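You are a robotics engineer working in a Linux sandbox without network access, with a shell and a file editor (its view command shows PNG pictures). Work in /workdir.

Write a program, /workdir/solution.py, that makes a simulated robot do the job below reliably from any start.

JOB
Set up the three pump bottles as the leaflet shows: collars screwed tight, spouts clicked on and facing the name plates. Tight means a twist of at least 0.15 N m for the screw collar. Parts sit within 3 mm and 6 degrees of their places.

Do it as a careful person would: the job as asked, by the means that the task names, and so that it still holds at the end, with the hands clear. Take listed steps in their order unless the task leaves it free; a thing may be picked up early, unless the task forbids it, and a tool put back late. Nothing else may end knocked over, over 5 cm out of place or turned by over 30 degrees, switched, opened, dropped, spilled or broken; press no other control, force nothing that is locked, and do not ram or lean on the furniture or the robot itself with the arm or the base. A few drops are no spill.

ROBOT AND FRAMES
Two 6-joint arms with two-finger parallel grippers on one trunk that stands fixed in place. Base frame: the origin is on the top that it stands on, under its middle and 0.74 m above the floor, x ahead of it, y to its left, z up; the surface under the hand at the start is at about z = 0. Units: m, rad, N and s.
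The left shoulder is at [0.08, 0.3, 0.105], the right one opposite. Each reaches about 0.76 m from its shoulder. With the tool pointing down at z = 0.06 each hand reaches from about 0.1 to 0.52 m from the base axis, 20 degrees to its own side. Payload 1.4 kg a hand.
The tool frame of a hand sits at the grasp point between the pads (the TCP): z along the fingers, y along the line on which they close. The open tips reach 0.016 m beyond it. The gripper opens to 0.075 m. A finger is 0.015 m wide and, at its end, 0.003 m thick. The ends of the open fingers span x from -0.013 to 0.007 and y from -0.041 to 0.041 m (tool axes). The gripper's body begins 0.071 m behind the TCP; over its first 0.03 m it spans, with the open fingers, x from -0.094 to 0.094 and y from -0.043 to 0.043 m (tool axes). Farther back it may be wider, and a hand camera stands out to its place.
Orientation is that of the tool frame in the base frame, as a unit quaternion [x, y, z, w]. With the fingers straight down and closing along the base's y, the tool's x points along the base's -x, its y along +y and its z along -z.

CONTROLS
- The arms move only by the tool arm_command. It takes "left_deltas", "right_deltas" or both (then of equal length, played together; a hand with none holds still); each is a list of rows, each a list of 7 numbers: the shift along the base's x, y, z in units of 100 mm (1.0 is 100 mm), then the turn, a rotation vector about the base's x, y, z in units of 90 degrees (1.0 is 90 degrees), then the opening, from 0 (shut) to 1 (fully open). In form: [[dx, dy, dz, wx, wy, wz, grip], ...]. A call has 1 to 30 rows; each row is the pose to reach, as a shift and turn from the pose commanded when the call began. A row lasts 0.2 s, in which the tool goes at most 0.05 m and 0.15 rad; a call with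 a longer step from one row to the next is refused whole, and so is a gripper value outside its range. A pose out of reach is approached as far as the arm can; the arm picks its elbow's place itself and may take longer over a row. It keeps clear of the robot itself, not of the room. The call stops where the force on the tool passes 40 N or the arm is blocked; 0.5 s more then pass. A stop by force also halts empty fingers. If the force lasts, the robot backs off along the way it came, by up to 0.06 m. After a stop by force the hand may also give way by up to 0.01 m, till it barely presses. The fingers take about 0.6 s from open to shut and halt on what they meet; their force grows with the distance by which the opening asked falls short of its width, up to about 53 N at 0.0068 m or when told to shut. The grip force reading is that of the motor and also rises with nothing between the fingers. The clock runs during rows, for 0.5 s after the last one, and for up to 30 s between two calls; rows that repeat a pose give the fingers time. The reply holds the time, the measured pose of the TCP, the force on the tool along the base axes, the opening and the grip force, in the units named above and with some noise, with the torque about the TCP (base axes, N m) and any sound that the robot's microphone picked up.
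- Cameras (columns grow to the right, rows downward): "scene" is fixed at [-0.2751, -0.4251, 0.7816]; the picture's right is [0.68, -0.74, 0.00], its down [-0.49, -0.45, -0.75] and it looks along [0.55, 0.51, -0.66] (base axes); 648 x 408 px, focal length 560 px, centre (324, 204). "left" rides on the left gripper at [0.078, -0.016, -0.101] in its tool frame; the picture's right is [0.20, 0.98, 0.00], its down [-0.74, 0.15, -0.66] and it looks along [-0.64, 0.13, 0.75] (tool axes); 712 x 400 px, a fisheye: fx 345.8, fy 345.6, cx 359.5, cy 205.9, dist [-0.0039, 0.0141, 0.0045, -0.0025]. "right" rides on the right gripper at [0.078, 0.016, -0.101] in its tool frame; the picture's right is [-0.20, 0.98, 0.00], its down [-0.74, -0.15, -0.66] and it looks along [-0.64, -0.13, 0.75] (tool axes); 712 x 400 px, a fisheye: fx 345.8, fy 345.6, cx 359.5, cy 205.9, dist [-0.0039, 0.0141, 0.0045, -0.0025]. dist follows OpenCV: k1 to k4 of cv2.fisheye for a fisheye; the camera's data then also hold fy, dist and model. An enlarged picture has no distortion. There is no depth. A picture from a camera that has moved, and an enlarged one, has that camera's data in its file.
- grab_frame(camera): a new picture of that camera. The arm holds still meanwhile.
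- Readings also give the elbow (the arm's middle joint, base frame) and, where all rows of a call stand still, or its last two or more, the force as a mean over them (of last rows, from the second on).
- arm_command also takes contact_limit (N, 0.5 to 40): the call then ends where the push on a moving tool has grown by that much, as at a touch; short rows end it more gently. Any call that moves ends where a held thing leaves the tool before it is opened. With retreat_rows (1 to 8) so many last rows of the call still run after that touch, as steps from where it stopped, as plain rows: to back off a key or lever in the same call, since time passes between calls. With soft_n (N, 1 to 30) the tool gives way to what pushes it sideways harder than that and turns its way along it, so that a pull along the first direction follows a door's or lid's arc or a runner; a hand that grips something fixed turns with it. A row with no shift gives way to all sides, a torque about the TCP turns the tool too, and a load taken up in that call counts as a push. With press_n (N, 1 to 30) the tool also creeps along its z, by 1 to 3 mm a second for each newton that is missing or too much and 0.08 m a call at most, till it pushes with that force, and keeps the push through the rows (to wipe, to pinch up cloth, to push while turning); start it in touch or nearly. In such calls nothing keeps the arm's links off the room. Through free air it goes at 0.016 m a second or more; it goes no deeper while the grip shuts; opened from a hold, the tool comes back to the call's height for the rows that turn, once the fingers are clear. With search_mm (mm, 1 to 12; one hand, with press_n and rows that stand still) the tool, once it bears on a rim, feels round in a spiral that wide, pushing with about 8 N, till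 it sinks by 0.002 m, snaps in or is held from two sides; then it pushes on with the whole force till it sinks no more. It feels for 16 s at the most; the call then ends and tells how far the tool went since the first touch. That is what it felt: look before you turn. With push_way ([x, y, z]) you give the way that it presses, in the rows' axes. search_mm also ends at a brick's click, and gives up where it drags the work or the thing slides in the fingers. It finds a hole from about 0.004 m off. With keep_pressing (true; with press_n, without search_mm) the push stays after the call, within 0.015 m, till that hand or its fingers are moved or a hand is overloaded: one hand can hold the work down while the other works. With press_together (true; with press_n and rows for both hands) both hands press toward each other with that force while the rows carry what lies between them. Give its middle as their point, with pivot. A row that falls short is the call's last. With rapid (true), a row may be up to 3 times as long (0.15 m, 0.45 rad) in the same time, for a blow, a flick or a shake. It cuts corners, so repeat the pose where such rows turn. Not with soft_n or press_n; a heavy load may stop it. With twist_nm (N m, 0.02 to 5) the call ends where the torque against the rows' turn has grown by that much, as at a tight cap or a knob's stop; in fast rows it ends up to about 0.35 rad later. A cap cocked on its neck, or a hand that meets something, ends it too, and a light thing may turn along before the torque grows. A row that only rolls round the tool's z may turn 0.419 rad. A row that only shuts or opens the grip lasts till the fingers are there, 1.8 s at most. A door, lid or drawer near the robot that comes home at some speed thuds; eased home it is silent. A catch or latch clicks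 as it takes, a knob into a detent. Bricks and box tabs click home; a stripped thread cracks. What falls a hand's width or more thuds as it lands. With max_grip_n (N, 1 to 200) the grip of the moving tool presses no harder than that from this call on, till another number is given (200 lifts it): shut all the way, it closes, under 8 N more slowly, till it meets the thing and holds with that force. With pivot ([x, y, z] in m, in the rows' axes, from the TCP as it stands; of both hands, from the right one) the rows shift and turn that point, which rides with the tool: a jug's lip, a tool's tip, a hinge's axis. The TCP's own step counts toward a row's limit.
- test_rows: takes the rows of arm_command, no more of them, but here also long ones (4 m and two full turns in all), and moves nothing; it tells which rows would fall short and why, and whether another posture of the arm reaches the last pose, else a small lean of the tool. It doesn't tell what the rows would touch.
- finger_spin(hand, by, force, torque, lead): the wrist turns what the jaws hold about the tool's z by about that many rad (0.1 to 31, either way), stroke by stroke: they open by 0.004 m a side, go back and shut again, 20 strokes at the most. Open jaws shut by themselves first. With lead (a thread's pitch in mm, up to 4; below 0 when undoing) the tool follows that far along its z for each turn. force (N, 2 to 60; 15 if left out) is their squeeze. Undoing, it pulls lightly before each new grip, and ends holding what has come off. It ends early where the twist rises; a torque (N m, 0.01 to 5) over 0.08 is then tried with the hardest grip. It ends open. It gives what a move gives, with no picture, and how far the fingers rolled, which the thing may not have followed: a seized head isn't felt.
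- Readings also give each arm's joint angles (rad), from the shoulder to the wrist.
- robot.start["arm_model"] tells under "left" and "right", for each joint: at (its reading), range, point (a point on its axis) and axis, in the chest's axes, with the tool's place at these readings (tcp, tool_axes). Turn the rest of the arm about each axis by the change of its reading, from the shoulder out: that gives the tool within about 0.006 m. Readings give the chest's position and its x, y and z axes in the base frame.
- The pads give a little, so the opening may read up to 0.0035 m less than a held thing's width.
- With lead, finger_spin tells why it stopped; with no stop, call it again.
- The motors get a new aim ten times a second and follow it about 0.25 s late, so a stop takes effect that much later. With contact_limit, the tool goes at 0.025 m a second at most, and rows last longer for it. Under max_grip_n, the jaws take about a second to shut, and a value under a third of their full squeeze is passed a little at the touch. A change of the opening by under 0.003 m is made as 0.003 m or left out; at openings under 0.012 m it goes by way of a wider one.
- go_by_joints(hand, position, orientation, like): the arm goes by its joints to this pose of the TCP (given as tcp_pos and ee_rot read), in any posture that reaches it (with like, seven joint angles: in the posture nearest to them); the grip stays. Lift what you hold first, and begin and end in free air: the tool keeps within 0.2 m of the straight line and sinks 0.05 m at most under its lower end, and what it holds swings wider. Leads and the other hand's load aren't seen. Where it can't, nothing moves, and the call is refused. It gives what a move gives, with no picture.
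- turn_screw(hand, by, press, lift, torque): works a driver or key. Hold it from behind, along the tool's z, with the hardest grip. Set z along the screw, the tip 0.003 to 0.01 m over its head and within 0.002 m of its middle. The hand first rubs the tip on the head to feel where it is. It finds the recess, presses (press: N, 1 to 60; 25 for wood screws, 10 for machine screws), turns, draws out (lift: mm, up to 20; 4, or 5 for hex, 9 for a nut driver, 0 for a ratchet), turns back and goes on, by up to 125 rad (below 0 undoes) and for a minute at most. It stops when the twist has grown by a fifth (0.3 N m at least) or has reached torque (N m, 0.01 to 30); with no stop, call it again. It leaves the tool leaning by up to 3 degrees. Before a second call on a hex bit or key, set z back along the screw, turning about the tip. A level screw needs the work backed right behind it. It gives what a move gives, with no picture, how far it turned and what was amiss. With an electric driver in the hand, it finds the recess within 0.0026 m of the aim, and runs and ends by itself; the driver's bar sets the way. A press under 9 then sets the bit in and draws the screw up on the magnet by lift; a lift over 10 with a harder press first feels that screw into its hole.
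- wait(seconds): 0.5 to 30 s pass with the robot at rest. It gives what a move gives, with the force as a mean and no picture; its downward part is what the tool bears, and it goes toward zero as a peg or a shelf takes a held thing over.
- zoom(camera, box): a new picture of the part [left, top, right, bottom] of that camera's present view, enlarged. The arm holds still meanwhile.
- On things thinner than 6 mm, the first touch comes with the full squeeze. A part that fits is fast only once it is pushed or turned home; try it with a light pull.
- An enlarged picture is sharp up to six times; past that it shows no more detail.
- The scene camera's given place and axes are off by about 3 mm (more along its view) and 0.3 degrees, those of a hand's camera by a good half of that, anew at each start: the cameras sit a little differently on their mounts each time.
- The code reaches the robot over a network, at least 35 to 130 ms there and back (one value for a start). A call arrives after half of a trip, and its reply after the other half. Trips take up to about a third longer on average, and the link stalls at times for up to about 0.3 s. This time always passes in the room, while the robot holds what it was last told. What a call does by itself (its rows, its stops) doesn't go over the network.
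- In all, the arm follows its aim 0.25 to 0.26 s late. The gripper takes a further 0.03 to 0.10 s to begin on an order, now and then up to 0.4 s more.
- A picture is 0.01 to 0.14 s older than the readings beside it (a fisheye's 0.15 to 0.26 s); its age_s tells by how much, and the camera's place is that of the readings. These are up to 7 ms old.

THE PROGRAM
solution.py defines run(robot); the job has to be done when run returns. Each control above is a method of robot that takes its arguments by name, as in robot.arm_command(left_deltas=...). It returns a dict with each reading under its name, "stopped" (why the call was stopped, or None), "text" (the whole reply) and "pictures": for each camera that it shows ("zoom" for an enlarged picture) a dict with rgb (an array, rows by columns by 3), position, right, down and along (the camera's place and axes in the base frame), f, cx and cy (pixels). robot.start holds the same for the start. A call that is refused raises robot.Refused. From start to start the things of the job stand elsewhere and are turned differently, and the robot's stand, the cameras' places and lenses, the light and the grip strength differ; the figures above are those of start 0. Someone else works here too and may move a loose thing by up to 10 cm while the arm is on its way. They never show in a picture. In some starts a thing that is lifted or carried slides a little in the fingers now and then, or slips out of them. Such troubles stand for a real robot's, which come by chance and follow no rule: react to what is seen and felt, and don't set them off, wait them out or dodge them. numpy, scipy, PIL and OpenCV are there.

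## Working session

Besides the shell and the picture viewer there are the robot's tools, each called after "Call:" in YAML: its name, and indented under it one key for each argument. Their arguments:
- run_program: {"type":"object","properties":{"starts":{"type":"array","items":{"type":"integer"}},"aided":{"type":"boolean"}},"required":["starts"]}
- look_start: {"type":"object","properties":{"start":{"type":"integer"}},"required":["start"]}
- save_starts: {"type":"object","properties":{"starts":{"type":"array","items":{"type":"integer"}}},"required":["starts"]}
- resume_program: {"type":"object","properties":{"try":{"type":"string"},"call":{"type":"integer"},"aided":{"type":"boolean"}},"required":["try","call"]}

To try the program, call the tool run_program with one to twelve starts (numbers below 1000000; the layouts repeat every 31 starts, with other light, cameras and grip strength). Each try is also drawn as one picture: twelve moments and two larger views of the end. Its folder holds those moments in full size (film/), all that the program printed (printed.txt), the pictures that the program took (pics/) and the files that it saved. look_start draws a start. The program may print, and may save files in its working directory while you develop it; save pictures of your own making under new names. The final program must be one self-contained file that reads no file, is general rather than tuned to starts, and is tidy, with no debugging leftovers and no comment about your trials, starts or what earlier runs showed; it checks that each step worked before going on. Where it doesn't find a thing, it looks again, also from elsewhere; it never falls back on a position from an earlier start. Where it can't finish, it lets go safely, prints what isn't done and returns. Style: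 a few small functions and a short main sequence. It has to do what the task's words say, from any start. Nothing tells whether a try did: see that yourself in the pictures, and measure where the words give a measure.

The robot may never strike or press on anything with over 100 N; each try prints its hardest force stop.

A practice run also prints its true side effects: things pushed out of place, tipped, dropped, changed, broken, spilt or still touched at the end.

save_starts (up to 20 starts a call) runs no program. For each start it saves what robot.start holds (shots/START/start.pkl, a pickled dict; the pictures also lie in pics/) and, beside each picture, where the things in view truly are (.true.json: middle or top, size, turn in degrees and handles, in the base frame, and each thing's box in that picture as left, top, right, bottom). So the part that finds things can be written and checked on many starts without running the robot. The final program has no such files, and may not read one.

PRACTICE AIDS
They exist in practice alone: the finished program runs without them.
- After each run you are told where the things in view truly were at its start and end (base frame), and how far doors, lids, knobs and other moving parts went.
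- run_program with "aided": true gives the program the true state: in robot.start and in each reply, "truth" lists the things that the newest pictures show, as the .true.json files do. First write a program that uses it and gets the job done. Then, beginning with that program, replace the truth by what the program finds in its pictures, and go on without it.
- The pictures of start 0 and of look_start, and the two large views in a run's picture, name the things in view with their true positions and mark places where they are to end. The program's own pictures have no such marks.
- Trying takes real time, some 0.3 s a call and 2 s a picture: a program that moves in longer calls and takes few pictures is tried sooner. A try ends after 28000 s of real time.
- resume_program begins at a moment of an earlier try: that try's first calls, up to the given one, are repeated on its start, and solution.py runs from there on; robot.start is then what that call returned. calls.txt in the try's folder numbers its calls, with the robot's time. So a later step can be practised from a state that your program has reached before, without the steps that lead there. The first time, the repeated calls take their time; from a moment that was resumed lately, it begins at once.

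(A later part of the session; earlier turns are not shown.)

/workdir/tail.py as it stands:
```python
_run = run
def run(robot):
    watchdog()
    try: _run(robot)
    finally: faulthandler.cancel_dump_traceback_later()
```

```bash
cd /workdir && wc -l src/* && cat src/i_job* && cat final.sh
```

```text
   94 src/a_geometry.py
  214 src/b_shapes.py
   97 src/c_belief.py
  184 src/d_vision.py
  158 src/e_arm.py
  217 src/f_world.py
  234 src/g_motion.py
  371 src/h_task.py
  185 src/i_job.py
 1754 total
# ---------------------------------------------------------------- the job

class Job(Worker):
    def __init__(self, robot):
        super().__init__(robot)
        self.seated, self.tight, self.facing, self.redone = {}, [], [], collections.Counter()

    def seat(self, shape, colour):
        y = POCKETS[colour] * MM
        if shape is BOTTLE:
            return Seat(self.tray, at(.014, y, .008), .041, [(.0257, .008, .002)])
        if shape is PLATE:
            return Seat(self.tray, at(-.037, y, .022), .027, [(.0117, .006, .001)])
        if shape is PUMP:
            return Seat(self.seated[BOTTLE, colour], at(z=.016), .103, [(.088, .007, .004)])
        pump = self.seated[PUMP, colour]
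        if shape is COLLAR:
            return Seat(pump, at(z=.083), .056, [(.026, .008, .003), (.007, .006, .001)])
        return Seat(pump, at(z=.114, yaw=heading(self.tray.seen_from(pump)()) + np.pi), .025, [(.01, .008, .001)])

    def open_pairs(self, things):
        """Each of the things that isn't seated, with the colour of each free seat that it may take."""
        shape = things[0].kind
        pairs = zip(self.by_colour(things), POCKETS) if shape in (BOTTLE, PLATE) else itertools.product(things, POCKETS)
        return [(thing, colour) for thing, colour in pairs
                if thing not in self.seated.values() and (shape, colour) not in self.seated]

    def install(self, things):
        """Seat the one of the things that is easiest to seat, and return the colour of its seat."""
        self.search(self.things)
        shape = things[0].kind

        def cost(pair):
            return self.plan(pair[0], self.seat(shape, pair[1]))[0]
        pairs = self.open_pairs(things)
        astray = [(thing, colour) for thing, colour in pairs if thing.parent not in (None, self.rack) or thing.sought is not shape]
        thing, colour = min(astray or pairs, key=cost)
        seat = self.seat(shape, colour)
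        if thing.shape is PLATE and not self.reaches(thing, seat):
            self.change_grip(thing, seat)
        for k in range(3):
            if np.isinf(cost((thing, colour))) or (k == 0 and shape is SPOUT and thing.parent in self.arms):
                self.regrasp(thing, seat)
        self.move(thing, seat)
        if shape is PLATE and self.lean(thing, seat) > (1.6 + .15 * self.redone[colour]) * MM:
            self.redone[colour] += 1
            raise Trouble('the name plate leans')
        self.seated[shape, colour] = thing
        return colour

    def change_grip(self, plate, seat):
        """Where the hand has no room in front of a slot, the plate is stood on the table and taken by its faces."""
        twin = copy.copy(plate)
        twin.shape = PLATE_BY_FACES
        if self.reaches(twin, seat):
            self.move(plate, min(self.spare_seats(twin), key=lambda spare: self.plan(plate, spare)[0] + self.plan(twin, seat, spare)[0]))
            plate.shape = twin.shape

    def face(self, colour):
        """See that the nozzle points at the name plate's slot, and turn it if it doesn't."""
        spout, seat, used = self.seated[SPOUT, colour], self.seat(SPOUT, colour), []
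        for _ in range(4):
            arm = self.view(self.arms, spout.halo(), used)
            used.append(inv(self.look(arm).pose()))
            spout.loosen(SKEWED)
            if self.look(arm, spout.middle()).found[spout]:
                if abs(seat.skew(spout)) < 3.5 * DEG:
                    return self.facing.append(colour)
                self.swivel(spout, seat)
        raise Trouble('the spout does not face its name plate')

    def lean(self, plate, seat):
        """How far the plate's top is off its slot's middle.  The right arm may hide it from the scene camera."""
        plate.put(self.tray, seat.rest, np.array([1.5 * MM, .7 * MM, .2 * MM, .2 * DEG, 4 * DEG, DEG]))
        verdicts = []
        for posture in SWUNG_OUT, PARKED:
            self.travel(self.arms[1], posture)
            verdicts.append(self.look(None, plate.middle(), .06, {plate: None if plate.shape is PLATE else COCKED}).found[plate])
        if seat.height(plate) > .003:
            raise Trouble('the name plate is cocked')
        x, y, _ = (inv(seat.pose()) @ plate.pose() @ at(z=.032))[:3, 3]
        plate.put(self.tray, seat.rest @ pose((0, y, .006), (0, x / .026, 0)) @ at(z=-.006), doubt(.5, .3, .3, 1))
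        if False in verdicts and True not in verdicts:
            raise Trouble('the name plate is not in its slot', plate)
        return abs(x)

    def recover(self, missing):
        """Get the hands into free air, measure the seated parts anew, and find out about what went missing."""
        for thing in self.seated.values():
            thing.put(thing.parent, thing.rest, SEATED)
        for arm in self.arms:
            thing = arm.held
            if thing and arm.width > thing.shape.least:
                self.relax(arm)
                self.lift(arm, thing.shape.rise)
            elif norm(arm.q - PARKED) > .2:
                if thing:
                    arm.held = None
                    self.lose(thing)
                self.grip(arm, min(max(arm.opening, arm.width + .012), OPEN))
                self.lift(arm)
                if thing:
                    return self.retrace(thing, np.r_[arm.pose()[:2, 3], .02])
        if missing and missing.known():
            self.verify(missing)

    def retrace(self, thing, below):
        """See if a dropped thing fell back to where it came from, onto the seat that it was bound for, or below."""
        for seat in filter(None, (self.origin, self.target)):
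            thing.put(seat.parent, seat.rest, LOOSE)
            if self.look(self.view(self.arms, thing.halo()), thing.middle()).found[thing]:
                return
        self.lose(thing)
        if not thing.sought.upright:
            self.examine(thing, below, .12)

    def insist(self, step, *arguments):
        """Do the step, and begin it anew after a trouble."""
        last = None
        for arm in self.arms:
            arm.refused = arm.refused[:0]
        for _ in range(8):
            try:
                if last:
                    self.recover(last.missing)
                return step(*arguments)
            except Trouble as trouble:
                print('Trouble:', trouble)
                last = trouble
        raise last

    def tighten(self, colour):
        self.search(self.things)
        self.screw(self.seated[COLLAR, colour], self.seated[BOTTLE, colour])
        self.tight.append(colour)

    def assemble(self, things):
        for _ in POCKETS:
            colour = self.insist(self.install, things)
            if things is self.collars:
                self.insist(self.tighten, colour)
            if things is self.spouts:
                self.insist(self.face, colour)

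    def withdraw(self):
        """Set down what is still held, and park."""
        for arm in self.arms:
            if arm.held:
                self.move(arm.held, min(self.spare_seats(arm.held), key=lambda seat: self.plan(arm.held, seat)[0]))
        for arm in self.arms:
            self.park(arm)

    def let_go(self):
        """The last resort: lower what is held till it touches, and open the hand."""
        for arm in self.arms:
            if arm.held:
                with contextlib.suppress(Trouble):
                    self.glide(arm, arm.pose(), raised(arm.pose(), -arm.held.pose()[2, 3]), speed=.2, contact_limit=20)
                with contextlib.suppress(Trouble):
                    self.grip(arm, arm.held.shape.gape)
                    self.lift(arm)

    def report(self):
        undone = [f'{things[0].name} ({colour})' for things in self.kinds for colour in POCKETS
                  if (things[0].kind, colour) not in self.seated]
        undone += [f'tightening ({colour})' for colour in POCKETS if colour not in self.tight]
        undone += [f'turning the spout ({colour})' for colour in POCKETS if colour not in self.facing]
        print('Not done: ' + ', '.join(undone) if undone else 'The three pump bottles are set up.')


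def run(robot):
    job = Job(robot)
    try:
        job.discover(job.shoot())
        job.unfold()
        job.insist(job.survey)
        for things in job.kinds:
            job.assemble(things)
    except Trouble as trouble:
        print('Giving up:', trouble)
    try:
        job.insist(job.withdraw)
    except Trouble:
        job.let_go()
    job.report()
#!/bin/bash
# final build: the sources without the note hooks
cd /workdir
python3 - <<'PY'
import glob, re
text = ''.join(open(f).read() for f in sorted(glob.glob('src/[a-z]_*.py')))
text = text.replace("    def note(self, *a):\n        pass\n\n", '')
text = ''.join(l for l in text.splitlines(True) if not l.strip().startswith('self.note('))
text = re.sub(r'\n+(# -{20,})', r'\n\n\n\1', text)
open('solution.py', 'w').write(text.rstrip('\n') + '\n')
PY
python3 -m py_compile solution.py && wc -l solution.py; grep -n 'note\|truth\|open(\|pickle' solution.py; python3 -m pyflakes solution.py 2>/dev/null
```

```bash
cd /workdir && cat src/h_task*
```

```text
# ---------------------------------------------------------------- handling parts

class Seat(collections.namedtuple('Seat', 'parent rest clear gates')):
    """Where a part belongs on its parent, and the height over that at which it is well clear.

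    Each gate is the height of a rim that it has to pass, how deep it then sinks, and its play there."""

    def pose(self, height=0):
        return raised(self.parent.pose() @ self.rest if self.parent else self.rest, height)

    def height(self, thing):
        return (thing.pose() - self.pose())[2, 3]

    def skew(self, thing):
        return heading(inv(self.pose()) @ thing.pose())


SPIRAL = .7 * np.sqrt(np.r_[0, :14]) * np.exp(2.4j * np.arange(15))
PITCH, SCREWED, THREAD = .003 / (2 * np.pi), .0928, 4 * np.pi


class Worker(Mover):
    origin = target = None

    def survey(self):
        """Find everything, and let each arm learn its errors from views of the tray."""
        self.search(self.things[:3])
        for arm, thing in itertools.product(self.arms, (self.tray, self.rack)):
            self.look(self.view([arm], thing.halo()))
        self.search(self.things)

    def search(self, wanted):
        """Look from ever new places until none of these things is lost, or keeps failing to show."""
        unseen = []
        for _ in range(14):
            for thing in self.known():
                if thing.misses > 2 and thing.parent is None:
                    self.verify(thing)
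            if all(thing.known() for thing in wanted):
                return
            if len(unseen) < 8:
                unseen = lattice(self.region(), .015, .01)
                unseen = unseen[gaps(np.c_[unseen, unseen[:, 2]], self.solids()) > .005]
                picture = self.look()
            else:
                picture = self.look(self.view(self.arms, unseen))
            self.discover(picture)
            unseen = unseen[~self.covered(picture, unseen)]
            for thing in [thing for thing in self.lost() if not thing.sought.upright][:1]:
                for merit, T in self.traces(picture, thing, self.region())[:1]:
                    if merit > .55:
                        self.examine(thing, apply(T, thing.shape.middle[None])[0])
        if not all(thing.known() for thing in wanted):
            raise Trouble(f'found no {self.lost()[0].name}')

    def examine(self, thing, point, reach=.06):
        """Find out if and how a fallen thing lies near the point, which takes views from three sides.

        A guess that is upside down has its top out of sight, so it has to agree the better."""
        shots, guesses = [], []
        for k in range(3):
            arm = self.view(self.arms, point + (reach - .02) * FACES, [view for _, view in shots])
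            self.look(arm)
            picture = self.shoot(arm, point, reach + .04)
            shots.append((picture, inv(picture.pose())))
            guesses += [(k, T) for _, T in self.traces(picture, thing, point[:2] + [[-reach], [reach]])[:6]]
        results = [self.reconcile(shots[k:] + shots[:k], thing.sought, T) for k, T in guesses]
        merit, T = max(results + [(0, np.eye(4))], key=lambda result: result[0] + .08 * result[1][2, 2])
        if merit > (.7 if thing.tints else .6):
            thing.put(None, T, doubt(2, 2, 2, 2))
            self.measure(picture, thing)

    def turn_costs(self, arm, seat):
        """The cost of putting the held thing on the seat, for each way that it may be turned there."""
        thing = arm.held
        return self.ease(arm, thing, seat.pose() @ thing.shape.turns @ inv(thing.seen_from(arm)()), seat.clear, -.003)

    def reaches(self, thing, seat):
        tools = seat.pose() @ thing.shape.grasps[:len(TILTS)]
        return np.isfinite([self.ease(arm, thing, tools, seat.clear) for arm in self.arms]).any()

    def plan(self, thing, seat, start=None):
        """The least cost of taking the thing to the seat, from its place or another, with the arm and the grasp."""
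        shape = thing.shape
        if start is None and thing.parent in self.arms:
            return self.turn_costs(thing.parent, seat).min(), thing.parent, None
        ends = ((thing if start is None else start).pose() @ shape.lean, shape.rise), (seat.pose(), seat.clear)
        grasps = shape.grasps[:len(TILTS)] if is_upright(ends[0][0]) else shape.grasps
        here, there = (np.array([self.ease(arm, thing, T @ grasps, rise) for arm in self.arms]) for T, rise in ends)
        total = here + (there.min(-1, keepdims=True) if shape.symmetric else there)
        total += .5 * np.array([norm(arm.q - PARKED) < .2 for arm in self.arms])[:, None, None]
        k, *grasp = np.unravel_index(total.argmin(), total.shape)
        return total.min(), self.arms[k], grasps[tuple(grasp)]

    def spare_seats(self, thing):
        """Some free places for the thing: a plate or pump stands in the rack, the rest on the table.

        What has fallen over may also be laid down."""
        shape, spots = thing.shape, lattice(self.home[:2, 3] + [[-.2, -.25], [.12, .25]], .02, .02)
        spots = self.rng.permutation(spots[gaps(np.c_[spots, np.full(len(spots), .07)], self.solids(thing)) > 0])
        places = [at(x, y, 0, self.rng.uniform(0, 2 * np.pi)) for x, y, _ in spots[:80]]
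        seats = [Seat(None, place, .02, []) for place in places]
        if shape in (PLATE, PUMP):
            seats = ([Seat(self.rack, slot, .025, [(.01, .006, .001)]) for slot in RACK_SLOTS] if shape is PLATE else
                     [Seat(self.rack, hole, .103, [(.088, .007, .004)]) for hole in RACK_HOLES])
            taken = [other.pose() for other in self.known() if other.parent is self.rack and other is not thing]
            seats = [seat for seat in seats if all(norm((T - seat.pose())[:2, 3]) > .03 for T in taken)]
        if not is_upright(thing.pose()):
            lying = shape.tipped(0, (95 if shape is COLLAR else 90) * DEG)
            seats += [Seat(None, place @ lying, .02, []) for place in places]
        if not seats:
            raise Trouble(f'no free place for the {thing.name}')
        return seats

    def stopover(self, thing, seat):
        """A place where the thing can be taken up anew, in a way that suits the seat, or else stands."""
        def cost(spare):
            there = self.plan(thing, spare)[0]
            return there if np.isinf(there) else there + min(self.plan(thing, seat, spare)[0], 60 - 20 * is_upright(spare.rest))
        return min(self.spare_seats(thing), key=cost)

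    def make_room(self, thing):
        """Set the loose part that is nearest to the thing aside, far from it."""
        loose = [other for other in self.known() if other.parent is None and other is not thing and isinstance(other.shape, Part)]
        near = [other for other in loose if norm(other.middle() - thing.middle()) < .13]
        if not near:
            raise Trouble(f'the {thing.name} is out of reach')
        other = min(near, key=lambda other: gaps(placed(raised(thing.pose(), .02), thing.shape.balls), other.solids()).min())
        self.move(other, min(self.spare_seats(other), key=lambda seat: (
            self.plan(other, seat)[0] + 20 * (norm(seat.pose()[:3, 3] - thing.middle()) < .18))))

    def regrasp(self, thing, seat):
        """Make it easier to take the thing to the seat."""
        spare = self.stopover(thing, seat)
        if np.isinf(self.plan(thing, spare)[0]):
            self.make_room(thing)
        else:
            self.move(thing, spare)

    def spot(self, arm, thing, slack=None):
        """Measure the thing with the arm's camera, or the scene's.  False if its place shows without it."""
        verdicts, slack = [], slack if slack is not None else NUDGED if thing.parent else PUSHED
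        for point in None, thing.middle():
            verdicts.append(self.look(arm, point, slacks={thing: slack}).found[thing])
            if verdicts[-1]:
                return True
        return False not in verdicts

    def inspect(self, arm, thing, slack=None):
        if not self.spot(arm, thing, slack):
            raise Trouble(f'the {thing.name} is not where it was', thing)

    def verify(self, thing):
        """Look for a missing thing from a good place.  What isn't there, it or what bears it, is lost."""
        arm = self.view([arm for arm in self.arms if arm.held] or self.arms, thing.halo())
        for suspect in thing.base(), thing:
            there, suspect.misses = self.spot(arm, suspect), 0
            if not there:
                return self.lose(suspect)

    def approach(self, arm, thing, grasp):
        """Bring the open fingers around the thing, from above and along its sides."""
        across, arm.opening = (thing.pose() @ grasp)[:3, 1], thing.shape.gape
        back = BACK * unit([0, 0, 1] - across * (0 if is_upright(thing.pose(), 3) else across[2]))
        self.travel(arm, arm.joints_for(pose(back) @ thing.pose() @ grasp))
        self.inspect(arm, thing)
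        self.look(arm, thing.middle())
        self.glide(arm, arm.pose(), pose(.7 * back) @ thing.pose() @ grasp, thing.pose() @ grasp, speed=.25)

    def clasp(self, arm, thing, grasp, force):
        """Centre the fingers on the thing and shut them."""
        shape = thing.shape
        for _ in range(3):
            self.inspect(arm, thing)
            goal = pose((thing.pose() @ shape.centre)[:3, 3])
            if self.settle(arm, goal, inv(thing.pose() @ grasp) @ goal, doubt(.8, .7, 1, 5 if shape.round else 1.5)):
                break
        self.grip(arm, 0, force)
        if not shape.least < arm.width < shape.width + .003:
            raise Trouble(f'no hold on the {thing.name}')

    def hold(self, arm, thing, grasp):
        """From now on the thing rides with the hand, which has centred and squared it."""
        shape, arm.held = thing.shape, thing
        thing.attach(arm, doubt(1, .5, 1, 2))
        self.belief.fade(thing.block, shape.seen, doubt(tilt=.1))
        square = shape.centre @ at(yaw=np.arctan2(-grasp[0, 1], grasp[1, 1]))
        roll, yaw = 2.5 if shape is PLATE else .4, .5 if shape in (BOTTLE, PLATE_BY_FACES) else 60
        self.belief.pin(lambda X: inv(square) @ grasp @ thing.seen_from(arm)(X) @ square,
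                        np.array([1, .3 * MM, 1, roll * DEG, 1, yaw * DEG]))

    def pick(self, arm, thing, grasp):
        self.approach(arm, thing, thing.shape.lean @ grasp)
        self.clasp(arm, thing, thing.shape.lean @ grasp, thing.shape.force)
        self.hold(arm, thing, grasp)
        self.lift(arm, thing.shape.rise)

    def check_hold(self, arm, jolt=1):
        """Measure how the held thing sits in the fingers, where its foot may have shifted by some mm."""
        thing = arm.held
        thing.loosen(jolt * thing.shape.seen * doubt(.3, .3, min(2, .06 / thing.shape.centre[2, 3]), .5))
        if self.look(arm, thing.middle()).found[thing] is False or arm.width < thing.shape.least:
            raise Trouble(f'the {thing.name} has slipped')

    def aim(self, arm, seat, height):
        """The tool pose that holds the thing at that height over its seat."""
        return seat.pose(height) @ inv(arm.held.seen_from(arm)())

    def carry(self, arm, seat):
        """Take the held thing over its seat, turned as suits the arm best.  Returns the seat so turned."""
        thing = arm.held
        self.check_hold(arm)
        costs = self.turn_costs(arm, seat)
        if np.isinf(costs.min()):
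            raise Trouble('out of reach')
        seat = seat._replace(rest=seat.rest @ thing.shape.turns[costs.argmin()])
        self.travel(arm, arm.joints_for(self.aim(arm, seat, seat.clear)))
        found = self.look(arm).found
        if seat.parent and not found[seat.parent.base()]:
            self.inspect(None, seat.parent.base())
        self.check_hold(arm)
        return seat

    def line_up(self, arm, seat, rim, tolerance, offset):
        """Hold the thing just over the rim, off its middle by the offset x + iy."""
        self.glide(arm, arm.pose(), self.aim(arm, seat, rim + .006), speed=.2)
        shift = at(offset.real, offset.imag)
        self.look(None, seat.pose(rim)[:3, 3], .06)
        for _ in range(3):
            self.check_hold(arm, .15)
            if self.settle(arm, shift @ seat.pose(rim), arm.held.seen_from(arm)(), tolerance, .004):
                break

    def enter(self, arm, seat, rim, depth, play):
        """Let the held thing sink that deep past the rim, trying all around if it is blocked."""
        tolerance = doubt(play / MM / 3, 1.5, 1, 5 if arm.held.shape.round else 1)
        for offset in SPIRAL * play * np.exp(2j * np.pi * self.rng.random()):
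            self.line_up(arm, seat, rim, tolerance, offset)
            for _ in range(2):
                if seat.height(arm.held) > rim - .7 * depth:
                    self.sink(arm, seat.height(arm.held) - rim + depth)
            self.check_hold(arm)
            if seat.height(arm.held) < rim - depth / 2:
                return
            arm.held.loosen(doubt(tilt=.7))
            for bearer in filter(None, (seat.parent, seat.parent.parent)):
                bearer.loosen(doubt(.5))
            self.belief.fade(arm.wobble, 1, 2 * WOBBLE)
        raise Trouble(f'the {arm.held.name} does not go in')

    def lower(self, arm, seat):
        """Let the held thing down on its seat."""
        for push in 0, 0, 2, 5, 8:
            height = seat.height(arm.held)
            if height < .002:
                return
            self.glide(arm, arm.pose(), self.aim(arm, seat, max(height - .04, 0)), speed=.2, push=push)
            self.check_hold(arm)
        if seat.height(arm.held) > .007:
            raise Trouble(f'the {arm.held.name} does not go down')

    def release(self, arm, seat, allowed=.0025):
        """Let go, back off, and see that the thing is down on its seat, which then holds it upright."""
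        thing, arm.held = arm.held, None
        thing.put(seat.parent, seat.rest, SEATED)
        self.grip(arm, thing.shape.gape - .003)
        self.lift(arm)
        self.inspect(arm, thing, SLID)
        if is_upright(seat.rest):
            if seat.height(thing) > allowed:
                raise Trouble(f'the {thing.name} does not sit right')
            if seat.height(thing) < -.002 or not is_upright(thing.pose(), 2):
                thing.put(seat.parent, seat.rest, SEATED)

    def click(self, arm, seat):
        """Press the spout ever harder till it snaps.  It is let go in any case, as lifting it might lift the bottle."""
        with contextlib.suppress(Trouble):
            for push in range(10, 40, 5):
                if not self.snapped:
                    self.press(arm, push)
        try:
            self.release(arm, seat, .0008)
        except Trouble:
            if not self.snapped:
                raise

    def swivel(self, spout, seat):
        """Turn the spout on its pump."""
        cost, arm, grasp = self.plan(spout, seat)
        if np.isinf(cost):
            raise Trouble('the spout is out of reach')
        self.approach(arm, spout, grasp)
        self.clasp(arm, spout, grasp, SPOUT.force)
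        turns = at(yaw=np.linspace(0, -seat.skew(spout), 4))
        self.glide(arm, *spout.pose() @ turns @ inv(spout.pose()) @ arm.pose(), speed=.2)
        self.release(arm, seat)

    def move(self, thing, seat):
        """Take the thing to the seat."""
        if thing.parent not in self.arms:
            cost, arm, grasp = self.plan(thing, seat)
            if np.isinf(cost):
                raise Trouble(f'the {thing.name} is out of reach')
            self.origin = Seat(thing.parent, thing.rest, 0, [])
            self.pick(arm, thing, grasp)
        arm, self.target, self.snapped = thing.parent, seat, False
        seat = self.carry(arm, seat)
        for gate in seat.gates:
            self.enter(arm, seat, *gate)
        if thing.shape is SPOUT and seat.parent:
            return self.click(arm, seat)
        self.lower(arm, seat)
        self.release(arm, seat)

    def longest_stroke(self, collar):
        """The arm that can turn the collar farthest in one go, its first grasp and the angle."""
        circles = COLLAR.centre @ pointing(np.arange(270, -270, -10) * DEG, TILTS[4:9, None]) @ at(z=-.007)
        strokes = [(arm, run[2:-1]) for arm in self.arms for circle in circles
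                   for run in np.split(circle, np.flatnonzero(np.isinf(self.ease(arm, collar, collar.pose() @ circle, 0))))]
        arm, grasps = max(strokes, key=lambda stroke: len(stroke[1]))
        if len(grasps) < 5:
            raise Trouble('the collar is out of reach')
        return arm, grasps[0], min(len(grasps) - 1, 17) * 10 * DEG

    def wind(self, arm, collar, span):
        """Turn the gripped collar clockwise by up to that angle.  Returns the angle, and whether it got tight.

        The last of the thread goes in small steps, after each of which the twist is read.  The joints' friction
        shows in it, so it has to pass the twist wanted by far, or by less for several steps."""
        axis, start = collar.pose(), arm.pose()
        free, angle, excess = (collar.rest[2, 3] - SCREWED) / PITCH - 20 * DEG, 0, 0
        for _ in range(16):
            goal = min(span, max(angle + 5 * DEG, free))
            angles = np.linspace(angle, goal, 2 + int((goal - angle) / .2))
            tools = axis @ at(z=-PITCH * angles, yaw=-angles) @ inv(axis) @ start
            try:
                self.glide(arm, *tools, speed=.9, push=4, twist_nm=.2 if len(angles) > 2 else 1)
            except Trouble as stop:
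                if 'torque grew' not in str(stop):
                    raise
                free = 0
            angle = -heading(arm.pose() @ inv(start))
            excess = max(0, excess + self.reply[arm.name + '_ft_torque'][2] - .25)
            if excess > .12 or goal == span:
                break
        return angle, excess > .12

    def stroke(self, arm, collar, grasp, span):
        """Grip the collar, turn it, let go and swing back.  True once it is tight."""
        self.clasp(arm, collar, grasp, 60)
        angle, tight = self.wind(arm, collar, span)
        self.grip(arm, COLLAR.gape)
        collar.rest = raised(collar.rest, -PITCH * angle)
        collar.loosen(doubt(0, .4))
        collar.parent.loosen(doubt(.5, 0, 0, 1.5))
        self.tray.loosen(doubt(.5, 0, 0, .3))
        self.glide(arm, arm.pose(), *collar.pose() @ at(yaw=np.linspace(-angle, 0, 2 + int(abs(angle) / .2))) @ grasp, speed=.9)
        return tight

    def screw(self, collar, bottle):
        """Turn the collar until it is tight and seen to be down."""
        if collar.parent is not bottle:
            collar.put(bottle, at(z=SCREWED + PITCH * THREAD), doubt(.2, .5, .3))
        arm, grasp, span = self.longest_stroke(collar)
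        self.approach(arm, collar, grasp)
        for _ in range(int(THREAD / span) + 4):
            if self.stroke(arm, collar, grasp, span):
                self.inspect(arm, collar)
                if collar.seen_from(bottle)()[2, 3] < SCREWED + .0015:
                    return self.lift(arm)
        raise Trouble('the collar does not get tight')
```

```bash
cd /workdir && cat src/g_motion* && cat x27.py && cat build.sh
```

```text
# ---------------------------------------------------------------- moving without touching

PARKED, SWUNG_OUT = np.array([[-1, -.3, 1.7, 1.2, np.pi / 2, 0], [-1.4, .5, .8, 1.2, np.pi / 2, 0]])
BACK, BERTH, ROOM, ABOVE_ALL = .045, .013, .026, .27


class Mover(World):
    snapped = False

    def take_in(self, reply):
        self.reply = reply
        self.snapped |= 'snap' in reply['text']
        for arm in self.arms:
            arm.read(reply)

    def jump(self, arm):
        """Go to the parking place by the joints, which also makes the commanded pose known."""
        T = arm.fk(PARKED)
        orientation = Rotation.from_matrix(T[:3, :3]).as_quat().tolist()
        self.take_in(self.ask('go_by_joints', hand=arm.name, position=T[:3, 3].tolist(), orientation=orientation))
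        arm.command, arm.adrift = PARKED, False

    def unfold(self):
        """Both hands rise out of their start, open and park."""
        rows = np.c_[np.linspace(.125, 1, 8)[:, None] ** [1, 1, 1, 1, 2, 1] * [0, 0, 1.3, 0, -.4, 0], np.ones(8)].tolist()
        self.take_in(self.ask('arm_command', left_deltas=rows, right_deltas=rows))
        for arm in self.arms:
            self.jump(arm)

    def send(self, arm, commands, **options):
        """Play joint commands, one to a row, with more rows where a step is too long."""
        commands = np.vstack([arm.command, commands])
        for _ in range(4):
            long = np.flatnonzero(arm.strides(commands) > .98)
            commands = np.insert(commands, long + 1, (commands[long] + commands[long + 1]) / 2, 0)
        for part in np.array_split(commands[1:], (len(commands) + 28) // 30):
            start, T = arm.fk(arm.command), arm.fk(part)
            turns = twist(T @ inv(start))[:, 3:] / (90 * DEG)
            rows = np.c_[(T - start)[:, :3, 3] * 10, turns, np.full(len(part), arm.opening / OPEN)].tolist()
            self.take_in(self.ask('arm_command', **{arm.name + '_deltas': rows}, **options))
            arm.command = part[-1]
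            if self.reply['stopped'] or 'out of reach' in self.reply['text']:
                arm.command, arm.adrift = arm.q, True
            if self.reply['stopped']:
                raise Trouble(self.reply['stopped'])
            if "the robot's body" in self.reply['text']:
                arm.refused = np.vstack([arm.refused, part[-1]])
                if norm((T[-1] - arm.read_pose)[:3, 3]) > .012:
                    raise Trouble('too near to the robot itself')

    def drive(self, arm, path, speed=.85, push=0, **options):
        """Make the readings follow a closely spaced path, at one speed or one for each piece.

        Pictures are older than their readings, so the last rows let the arm come to rest."""
        strides, commands = arm.strides(path) / speed, path + arm.lags(path) + arm.give(path, push)
        count = int(strides.sum()) + 3
        pace = np.cumsum(np.minimum(np.arange(count) + 1, count - np.arange(count)).clip(0, 3))
        commands = resampled(commands, strides, pace / pace[-1]).clip(*arm.range.T)
        self.send(arm, np.vstack([commands] + [commands[-1]] * 3), **options)

    def glide(self, arm, *poses, speed=.4, **options):
        """Bring the tool truly along straight lines through the poses, the first of which is near."""
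        tools = line(poses)
        path = arm.joints_for(tools)
        if arm.margin(path).min() < 0:
            raise Trouble('out of reach')
        path = arm.joints_for(tools, arm.lags(np.vstack([np.linspace(arm.q, path[0], 8), path]))[8:])
        self.drive(arm, np.vstack([np.linspace(arm.q, path[0], 8), path]), speed, **options)

    def lift(self, arm, height=BACK):
        """Raise the tool straight up, by that much or as far as the arm can and need."""
        tools = raised(arm.pose(), np.linspace(0, height, 21))
        reachable = np.cumprod((arm.margin(arm.joints_for(tools)) > .5 * DEG) & (tools[:, 2, 3] < ABOVE_ALL)).sum()
        if reachable > 1:
            self.glide(arm, tools[0], tools[reachable - 1], speed=.3)

    def nudge(self, arm, step, rows=3):
        """Turn some joints a little, and leave the others stuck where they are."""
        way, rest, friction = np.sign(step), arm.q + arm.give(arm.q), arm.friction(arm.q)
        lag = arm.command - rest
        lag = np.where(step, way * (way * lag).clip(friction, 1.5 * friction), lag * [1, 1, .4, .4, .4, .4])
        goal = (rest + step + lag).clip(*arm.range.T)
        self.send(arm, arm.command + np.linspace(0, 1 + 2 / rows, rows + 3)[1:, None].clip(0, 1) * (goal - arm.command))

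    def settle(self, arm, goal, tip, tolerance, hover=0):
        """Bring a frame that rides with the tool to an upright goal, or that high over it on the shoulder's arc.

        Each joint that moves stops a little at random, so as few as will do are nudged.  True if none was."""
        for nudges in range(6):
            tools = arm.true_links(arm.q + 1e-5 * np.eye(7, 6, -1), arm.command - arm.q)[-1]
            errors = twist(inv(goal) @ tools @ tip)
            arc = (errors[2] - errors[0]) / (errors[2, 2] - errors[0, 2]) * [1, 1, 0, 1, 1, 1]
            errors = (errors - errors[:, 2:3] * arc - [0, 0, hover, 0, 0, 0]) / tolerance
            J = (errors[1:] - errors[0]).T / 1e-5 * np.array(list(itertools.product([0, 1], repeat=6)))[:, None]
            steps = -np.linalg.pinv(J) @ errors[0] * J.any(1)
            left = ((errors[0] + (J @ steps[..., None])[..., 0]) ** 2).sum(1) + ((J * SCATTER) ** 2).sum((1, 2))
            left += 2 * J.any((1, 2)) + (steps ** 2).sum(1) / (2 * DEG) ** 2
            best = np.where(arm.margin(arm.q + steps) > 0, left, np.inf).argmin()
            if best == 0:
                break
            self.nudge(arm, steps[best])
        return nudges == 0

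    def sink(self, arm, depth):
        """Lower the tool with the shoulder alone, which keeps it on a known arc."""
        self.nudge(arm, -depth / arm.jacobian(arm.q)[2, 1] * np.eye(6)[1], 6)

    def relax(self, arm):
        """Stop pressing on anything."""
        command = arm.q + arm.lags(arm.q[None])[0] + arm.give(arm.q)
        if norm(command - arm.command) > .5 * DEG:
            self.send(arm, np.linspace(arm.command, command, 5)[1:])

    def press(self, arm, push):
        """Push down with that force."""
        goal = arm.q + arm.give(arm.q, push)
        self.send(arm, arm.command + np.linspace(0, 1.5, 7)[1:, None].clip(0, 1) * (goal - arm.command))

    def grip(self, arm, opening, force=60):
        self.relax(arm)
        arm.opening = opening
        self.send(arm, arm.command[None], max_grip_n=force)

    def obstacles(self, arm, *without):
        limbs = self.arms[arm is self.arms[0]].balls(PARKED, OPEN)[:40]
        return self.solids(arm.held, *without) + [(pose(ball[:3]), ball[[3, 3, 3, 3]]) for ball in limbs]

    def crowding(self, arm, q, width, solids, room, load=()):
        """For each posture, how far things intrude on the room wanted around the arm, and the least gap.

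        Also how far the hand is outside the berth that the robot keeps from its own body."""
        balls = arm.balls(q, width, load)
        own, moving, hand = balls[..., None, :7:2, :], balls[..., 5:, :], balls[..., 17:, :]
        gap = np.minimum(gaps(moving, solids), moving[..., 2] - moving[..., 3])
        to_own = (norm(hand[..., None, :3] - own[..., :3], axis=-1) - own[..., 3]).min(-1) - hand[..., 3]
        gap[..., 12:] = np.minimum(gap[..., 12:], to_own)
        size = moving[..., 3].clip(0, .02)
        return ((np.maximum(1 - gap / (room + size), 0) ** 2).sum(-1), (gap - .2 * size).min(-1),
                np.minimum(to_own, gaps(hand, self.body)).min(-1) - BERTH)

    def park(self, arm):
        if arm.adrift:
            self.pass_to(arm, PARKED + [.1, .1, 0, 0, 0, 0])
            self.jump(arm)
        elif norm(arm.q - PARKED) > .2:
            self.pass_to(arm, PARKED)

    def travel(self, arm, goal):
        """Go to a posture, with the other arm parked."""
        self.park(self.arms[arm is self.arms[0]])
        if arm.adrift:
            self.park(arm)
        self.pass_to(arm, goal)

    def pass_to(self, arm, goal):
        """Follow the best route to a posture.  A fast arm cuts corners, so it slows down where there is little room."""
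        path, gap = self.route(arm, goal)
        self.drive(arm, path, (minimum_filter1d(gap[1:], 7).repeat(3) / .045).clip(.22, .5 if arm.held else .85))
        if norm((arm.fk(goal) - arm.read_pose)[:3, 3]) > .025 and not arm.adrift:
            raise Trouble('something is in the way')

    def judge(self, arm, paths, lengths):
        """For each path: its cost, how much room it lacks, and the least gap around the arm at every third point.

        The gap is to widen soon after the start and to narrow late.  What is carried is best kept low and upright."""
        load = [placed(arm.held.seen_from(arm)(), arm.held.shape.balls)] if arm.held else []
        crowd, gap, berth = self.crowding(arm, paths[:, ::3], max(arm.width, arm.opening), self.obstacles(arm), .018, load)
        tools = arm.fk(paths[:, ::3])
        wanted = [gap[:, [end]] + .4 * norm((tools - tools[:, [end]])[..., :3, 3], axis=-1) for end in (0, -1)]
        lack = (np.min(wanted, 0).clip(None, ROOM) - gap).max(1) + 3 * np.maximum(.01 - berth, 0).mean(1)
        costs = lengths * (1 + 2 * crowd.mean(1)) + 400 * lack + 1000 * np.maximum(.003 - gap.min(1), 0)
        if arm.held:
            places = tools @ arm.held.seen_from(arm)()
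            costs += (25 * places[..., 2, 3] + 4 * norm(places[..., :2, 2], axis=-1)).mean(1)
        return costs, lack, gap

    def route(self, arm, goal):
        """The best of many paths to a posture, each by way of two others, and the gaps along it."""
        lifts = np.array(list(itertools.product([0, .1, .25, .5], repeat=2)))[..., None]
        arches, options = np.array([arm.q, goal]) + np.vstack([lifts * [0, -1, 0, k, 0, 0] for k in (0, 1)]), []
        for spread in 0, .2, .1, .05, .35, .2, .1, .05, .5, .2, .1, .05:
            centres = [options[0][4]] * 16 if 0 < spread < .3 else arches
            vias = self.rng.normal(centres, spread).clip(*(arm.range + [.03, -.03]).T)
            routes = [np.array([arm.q, *pair, goal]) for pair in vias]
            lengths = norm(np.diff(routes, axis=1) * [1.5, 1.5, 1.5, 1, 1, .7], axis=2)
            paths = np.array([resampled(*both, np.linspace(0, 1, 91)) for both in zip(routes, lengths)])
            options = sorted([*options, *zip(*self.judge(arm, paths, lengths.sum(1)), paths, vias)], key=lambda option: option[0])
            _, lack, gap, path, _ = options[0]
            if lack < .003 and (spread == .05 or not (spread or arm.held)):
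                break
        if gap.min() < min(gap[0], 0) - .004:
            raise Trouble('no clear way')
        return path, gap

    def view(self, arms, points, used=()):
        """Send one of the arms to where its camera sees the points best, away from used views.  Returns that arm."""
        options = []
        for arm in arms:
            low = .22 if self.home is not None and self.lost()[:1] in ([self.tray], [self.rack]) else .16
            reach, swing, height, roll, tilt = self.rng.uniform([.1, -2, low, -1.5, -.3], [.5, 2, .3, 1.5, .7], (3000, 5)).T
            q = arm.ik(at(*arm.points[0, :2], yaw=swing) @ at(reach, 0, height) @ pointing(roll, tilt))
            q, lens = q[arm.margin(q) > .1], self.lenses[arm.name]
            views = inv(arm.true_links(q, 0)[-1] @ arm.camera.rest)
            spots = apply(views, thinned(points, 200))
            worth = np.minimum(1, .35 / norm(spots, axis=-1)) ** 2 * (abs(lens.project(spots) - [356, 160]) < [290, 130]).all(-1)
            for view in used:
                worth *= np.minimum(1, norm((views @ inv(view))[:, None, :3, 3], axis=-1) / .2) ** 2
            ranked = np.argsort(-worth.sum(1))[:120]
            ranked = ranked[self.crowding(arm, q[ranked], OPEN, self.obstacles(arm), .02)[1] > .04]
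            for k in ranked[:30]:
                lens.block(views[k], self.solids(), arm.balls(q[k], arm.width))
                options.append(((worth[k] * lens.sees(spots[k])).sum(), arm, q[k]))
        if not options:
            raise Trouble('no free place to look from')
        _, arm, q = max(options, key=lambda option: option[0])
        self.travel(arm, q)
        return arm

    def ease(self, arm, thing, tools, rise, least=0):
        """The cost of gripping or releasing the thing at each tool pose; infinite where the arm can't."""
        q = arm.joints_for(raised(tools[..., None, :, :], np.array([0, .2, .5, 1]) * max(rise, BACK)))
        margin, costs = arm.margin(q).min(-1), np.full(tools.shape[:-2], np.inf)
        good = (margin > 3 * DEG) & (tools[..., 2, 2] < .1) & (abs(q[..., :1, :] - arm.refused).max(-1) > .1).all(-1)
        if good.any():
            solids, sight = self.obstacles(arm, thing), np.linspace(.3, 1, 8)[:, None] * np.r_[arm.camera.rest[:3, 3], 0]
            crowd, gap, berth = self.crowding(arm, q[good], thing.shape.gape, solids, .006)
            tilt, reach = np.arccos(-tools[good, 2, 2].clip(-1, 1)), norm(tools[good, :2, 3] - arm.points[0, :2], axis=-1)
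            costs[good] = np.where(gap.min(-1) > least, .3 * crowd.sum(-1) + 2 * tilt ** 2 + 4 * reach ** 2
                                   + 2 * np.maximum(1 - margin[good] / .25, 0) ** 2
                                   + 3 * np.maximum(1 - berth.min(-1) / .01, 0) ** 2
                                   + 4 * (gaps(placed(tools[good], sight), solids).min(-1) < .005), np.inf)
        return costs


def run(robot):
    job = Dev(Spy(robot))
    try:
        job.discover(job.shoot()); job.unfold(); job.insist(job.survey)
        if job.home[1, 3] < -.3:
            b = job.by_colour(job.bottles)[0]; job.insist(job.move, b, job.seat(BOTTLE, 'blue'))
            for y in POCKETS.values():
                T = job.tray.pose() @ at(.014, y * MM, .138, np.pi)
                job.extra = getattr(job, 'extra', []) + [(T @ p, z) for p, z in SPOUT.solids] + [(T @ at(z=-.13) @ p, z) for p, z in BOTTLE.solids if y < 50]
            sol = job.solids; job.solids = lambda *w: sol(*w) + job.extra
            p = job.by_colour(job.plates)[0]
            job.open_pairs = lambda things: [(p, 'blue')]
            job.insist(job.install, job.plates)
        elif any(norm(t.middle()[:2] - [.444, .126]) < .01 for t in job.collars):
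            c = job.insist(job.install, job.bottles)
            op = job.open_pairs; job.open_pairs = lambda things: [x for x in op(things) if x[1] == c]
            job.insist(job.install, job.pumps)
            t = max(job.collars, key=lambda t: t.middle()[0])
            for tilt in 90, 180:
                seats = [s._replace(rest=s.rest @ COLLAR.tipped(0, tilt * DEG)) for s in job.spare_seats(t)[:30]]
                seat = min(seats, key=lambda s: job.plan(t, s)[0]); job.say('FLIP', tilt, job.plan(t, seat)[0]); job.insist(job.move, t, seat)
            job.lose(t); job.say('LOST')
            job.insist(job.install, job.collars)
        else:
            c = job.insist(job.install, job.bottles)
            op = job.open_pairs; job.open_pairs = lambda things: [x for x in op(things) if x[1] == c]
            job.insist(job.install, job.pumps); job.insist(job.install, job.collars); job.insist(job.tighten, c)
            seat = job.seat; off = (14 if job.home[1, 3] > 0 else -14) * DEG
            job.seat = lambda sh, c: seat(sh, c)._replace(rest=seat(sh, c).rest @ at(yaw=off))
            job.insist(job.install, job.spouts); job.seat = seat
            t = job.seated[SPOUT, c]; t.put(t.parent, seat(SPOUT, c).rest, SEATED)
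            job.insist(job.face, c)
        job.withdraw()
    except Exception:
        traceback.print_exc(file=sys.stdout)
    job.finish()
    print('-' + ' ' * 3000 + '-')
#!/bin/bash
# build.sh experiment.py : dev build
cd /workdir; cat src/[a-z]_*.py dev.py "$@" tail.py > solution.py; python3 -m py_compile solution.py && wc -l solution.py
```

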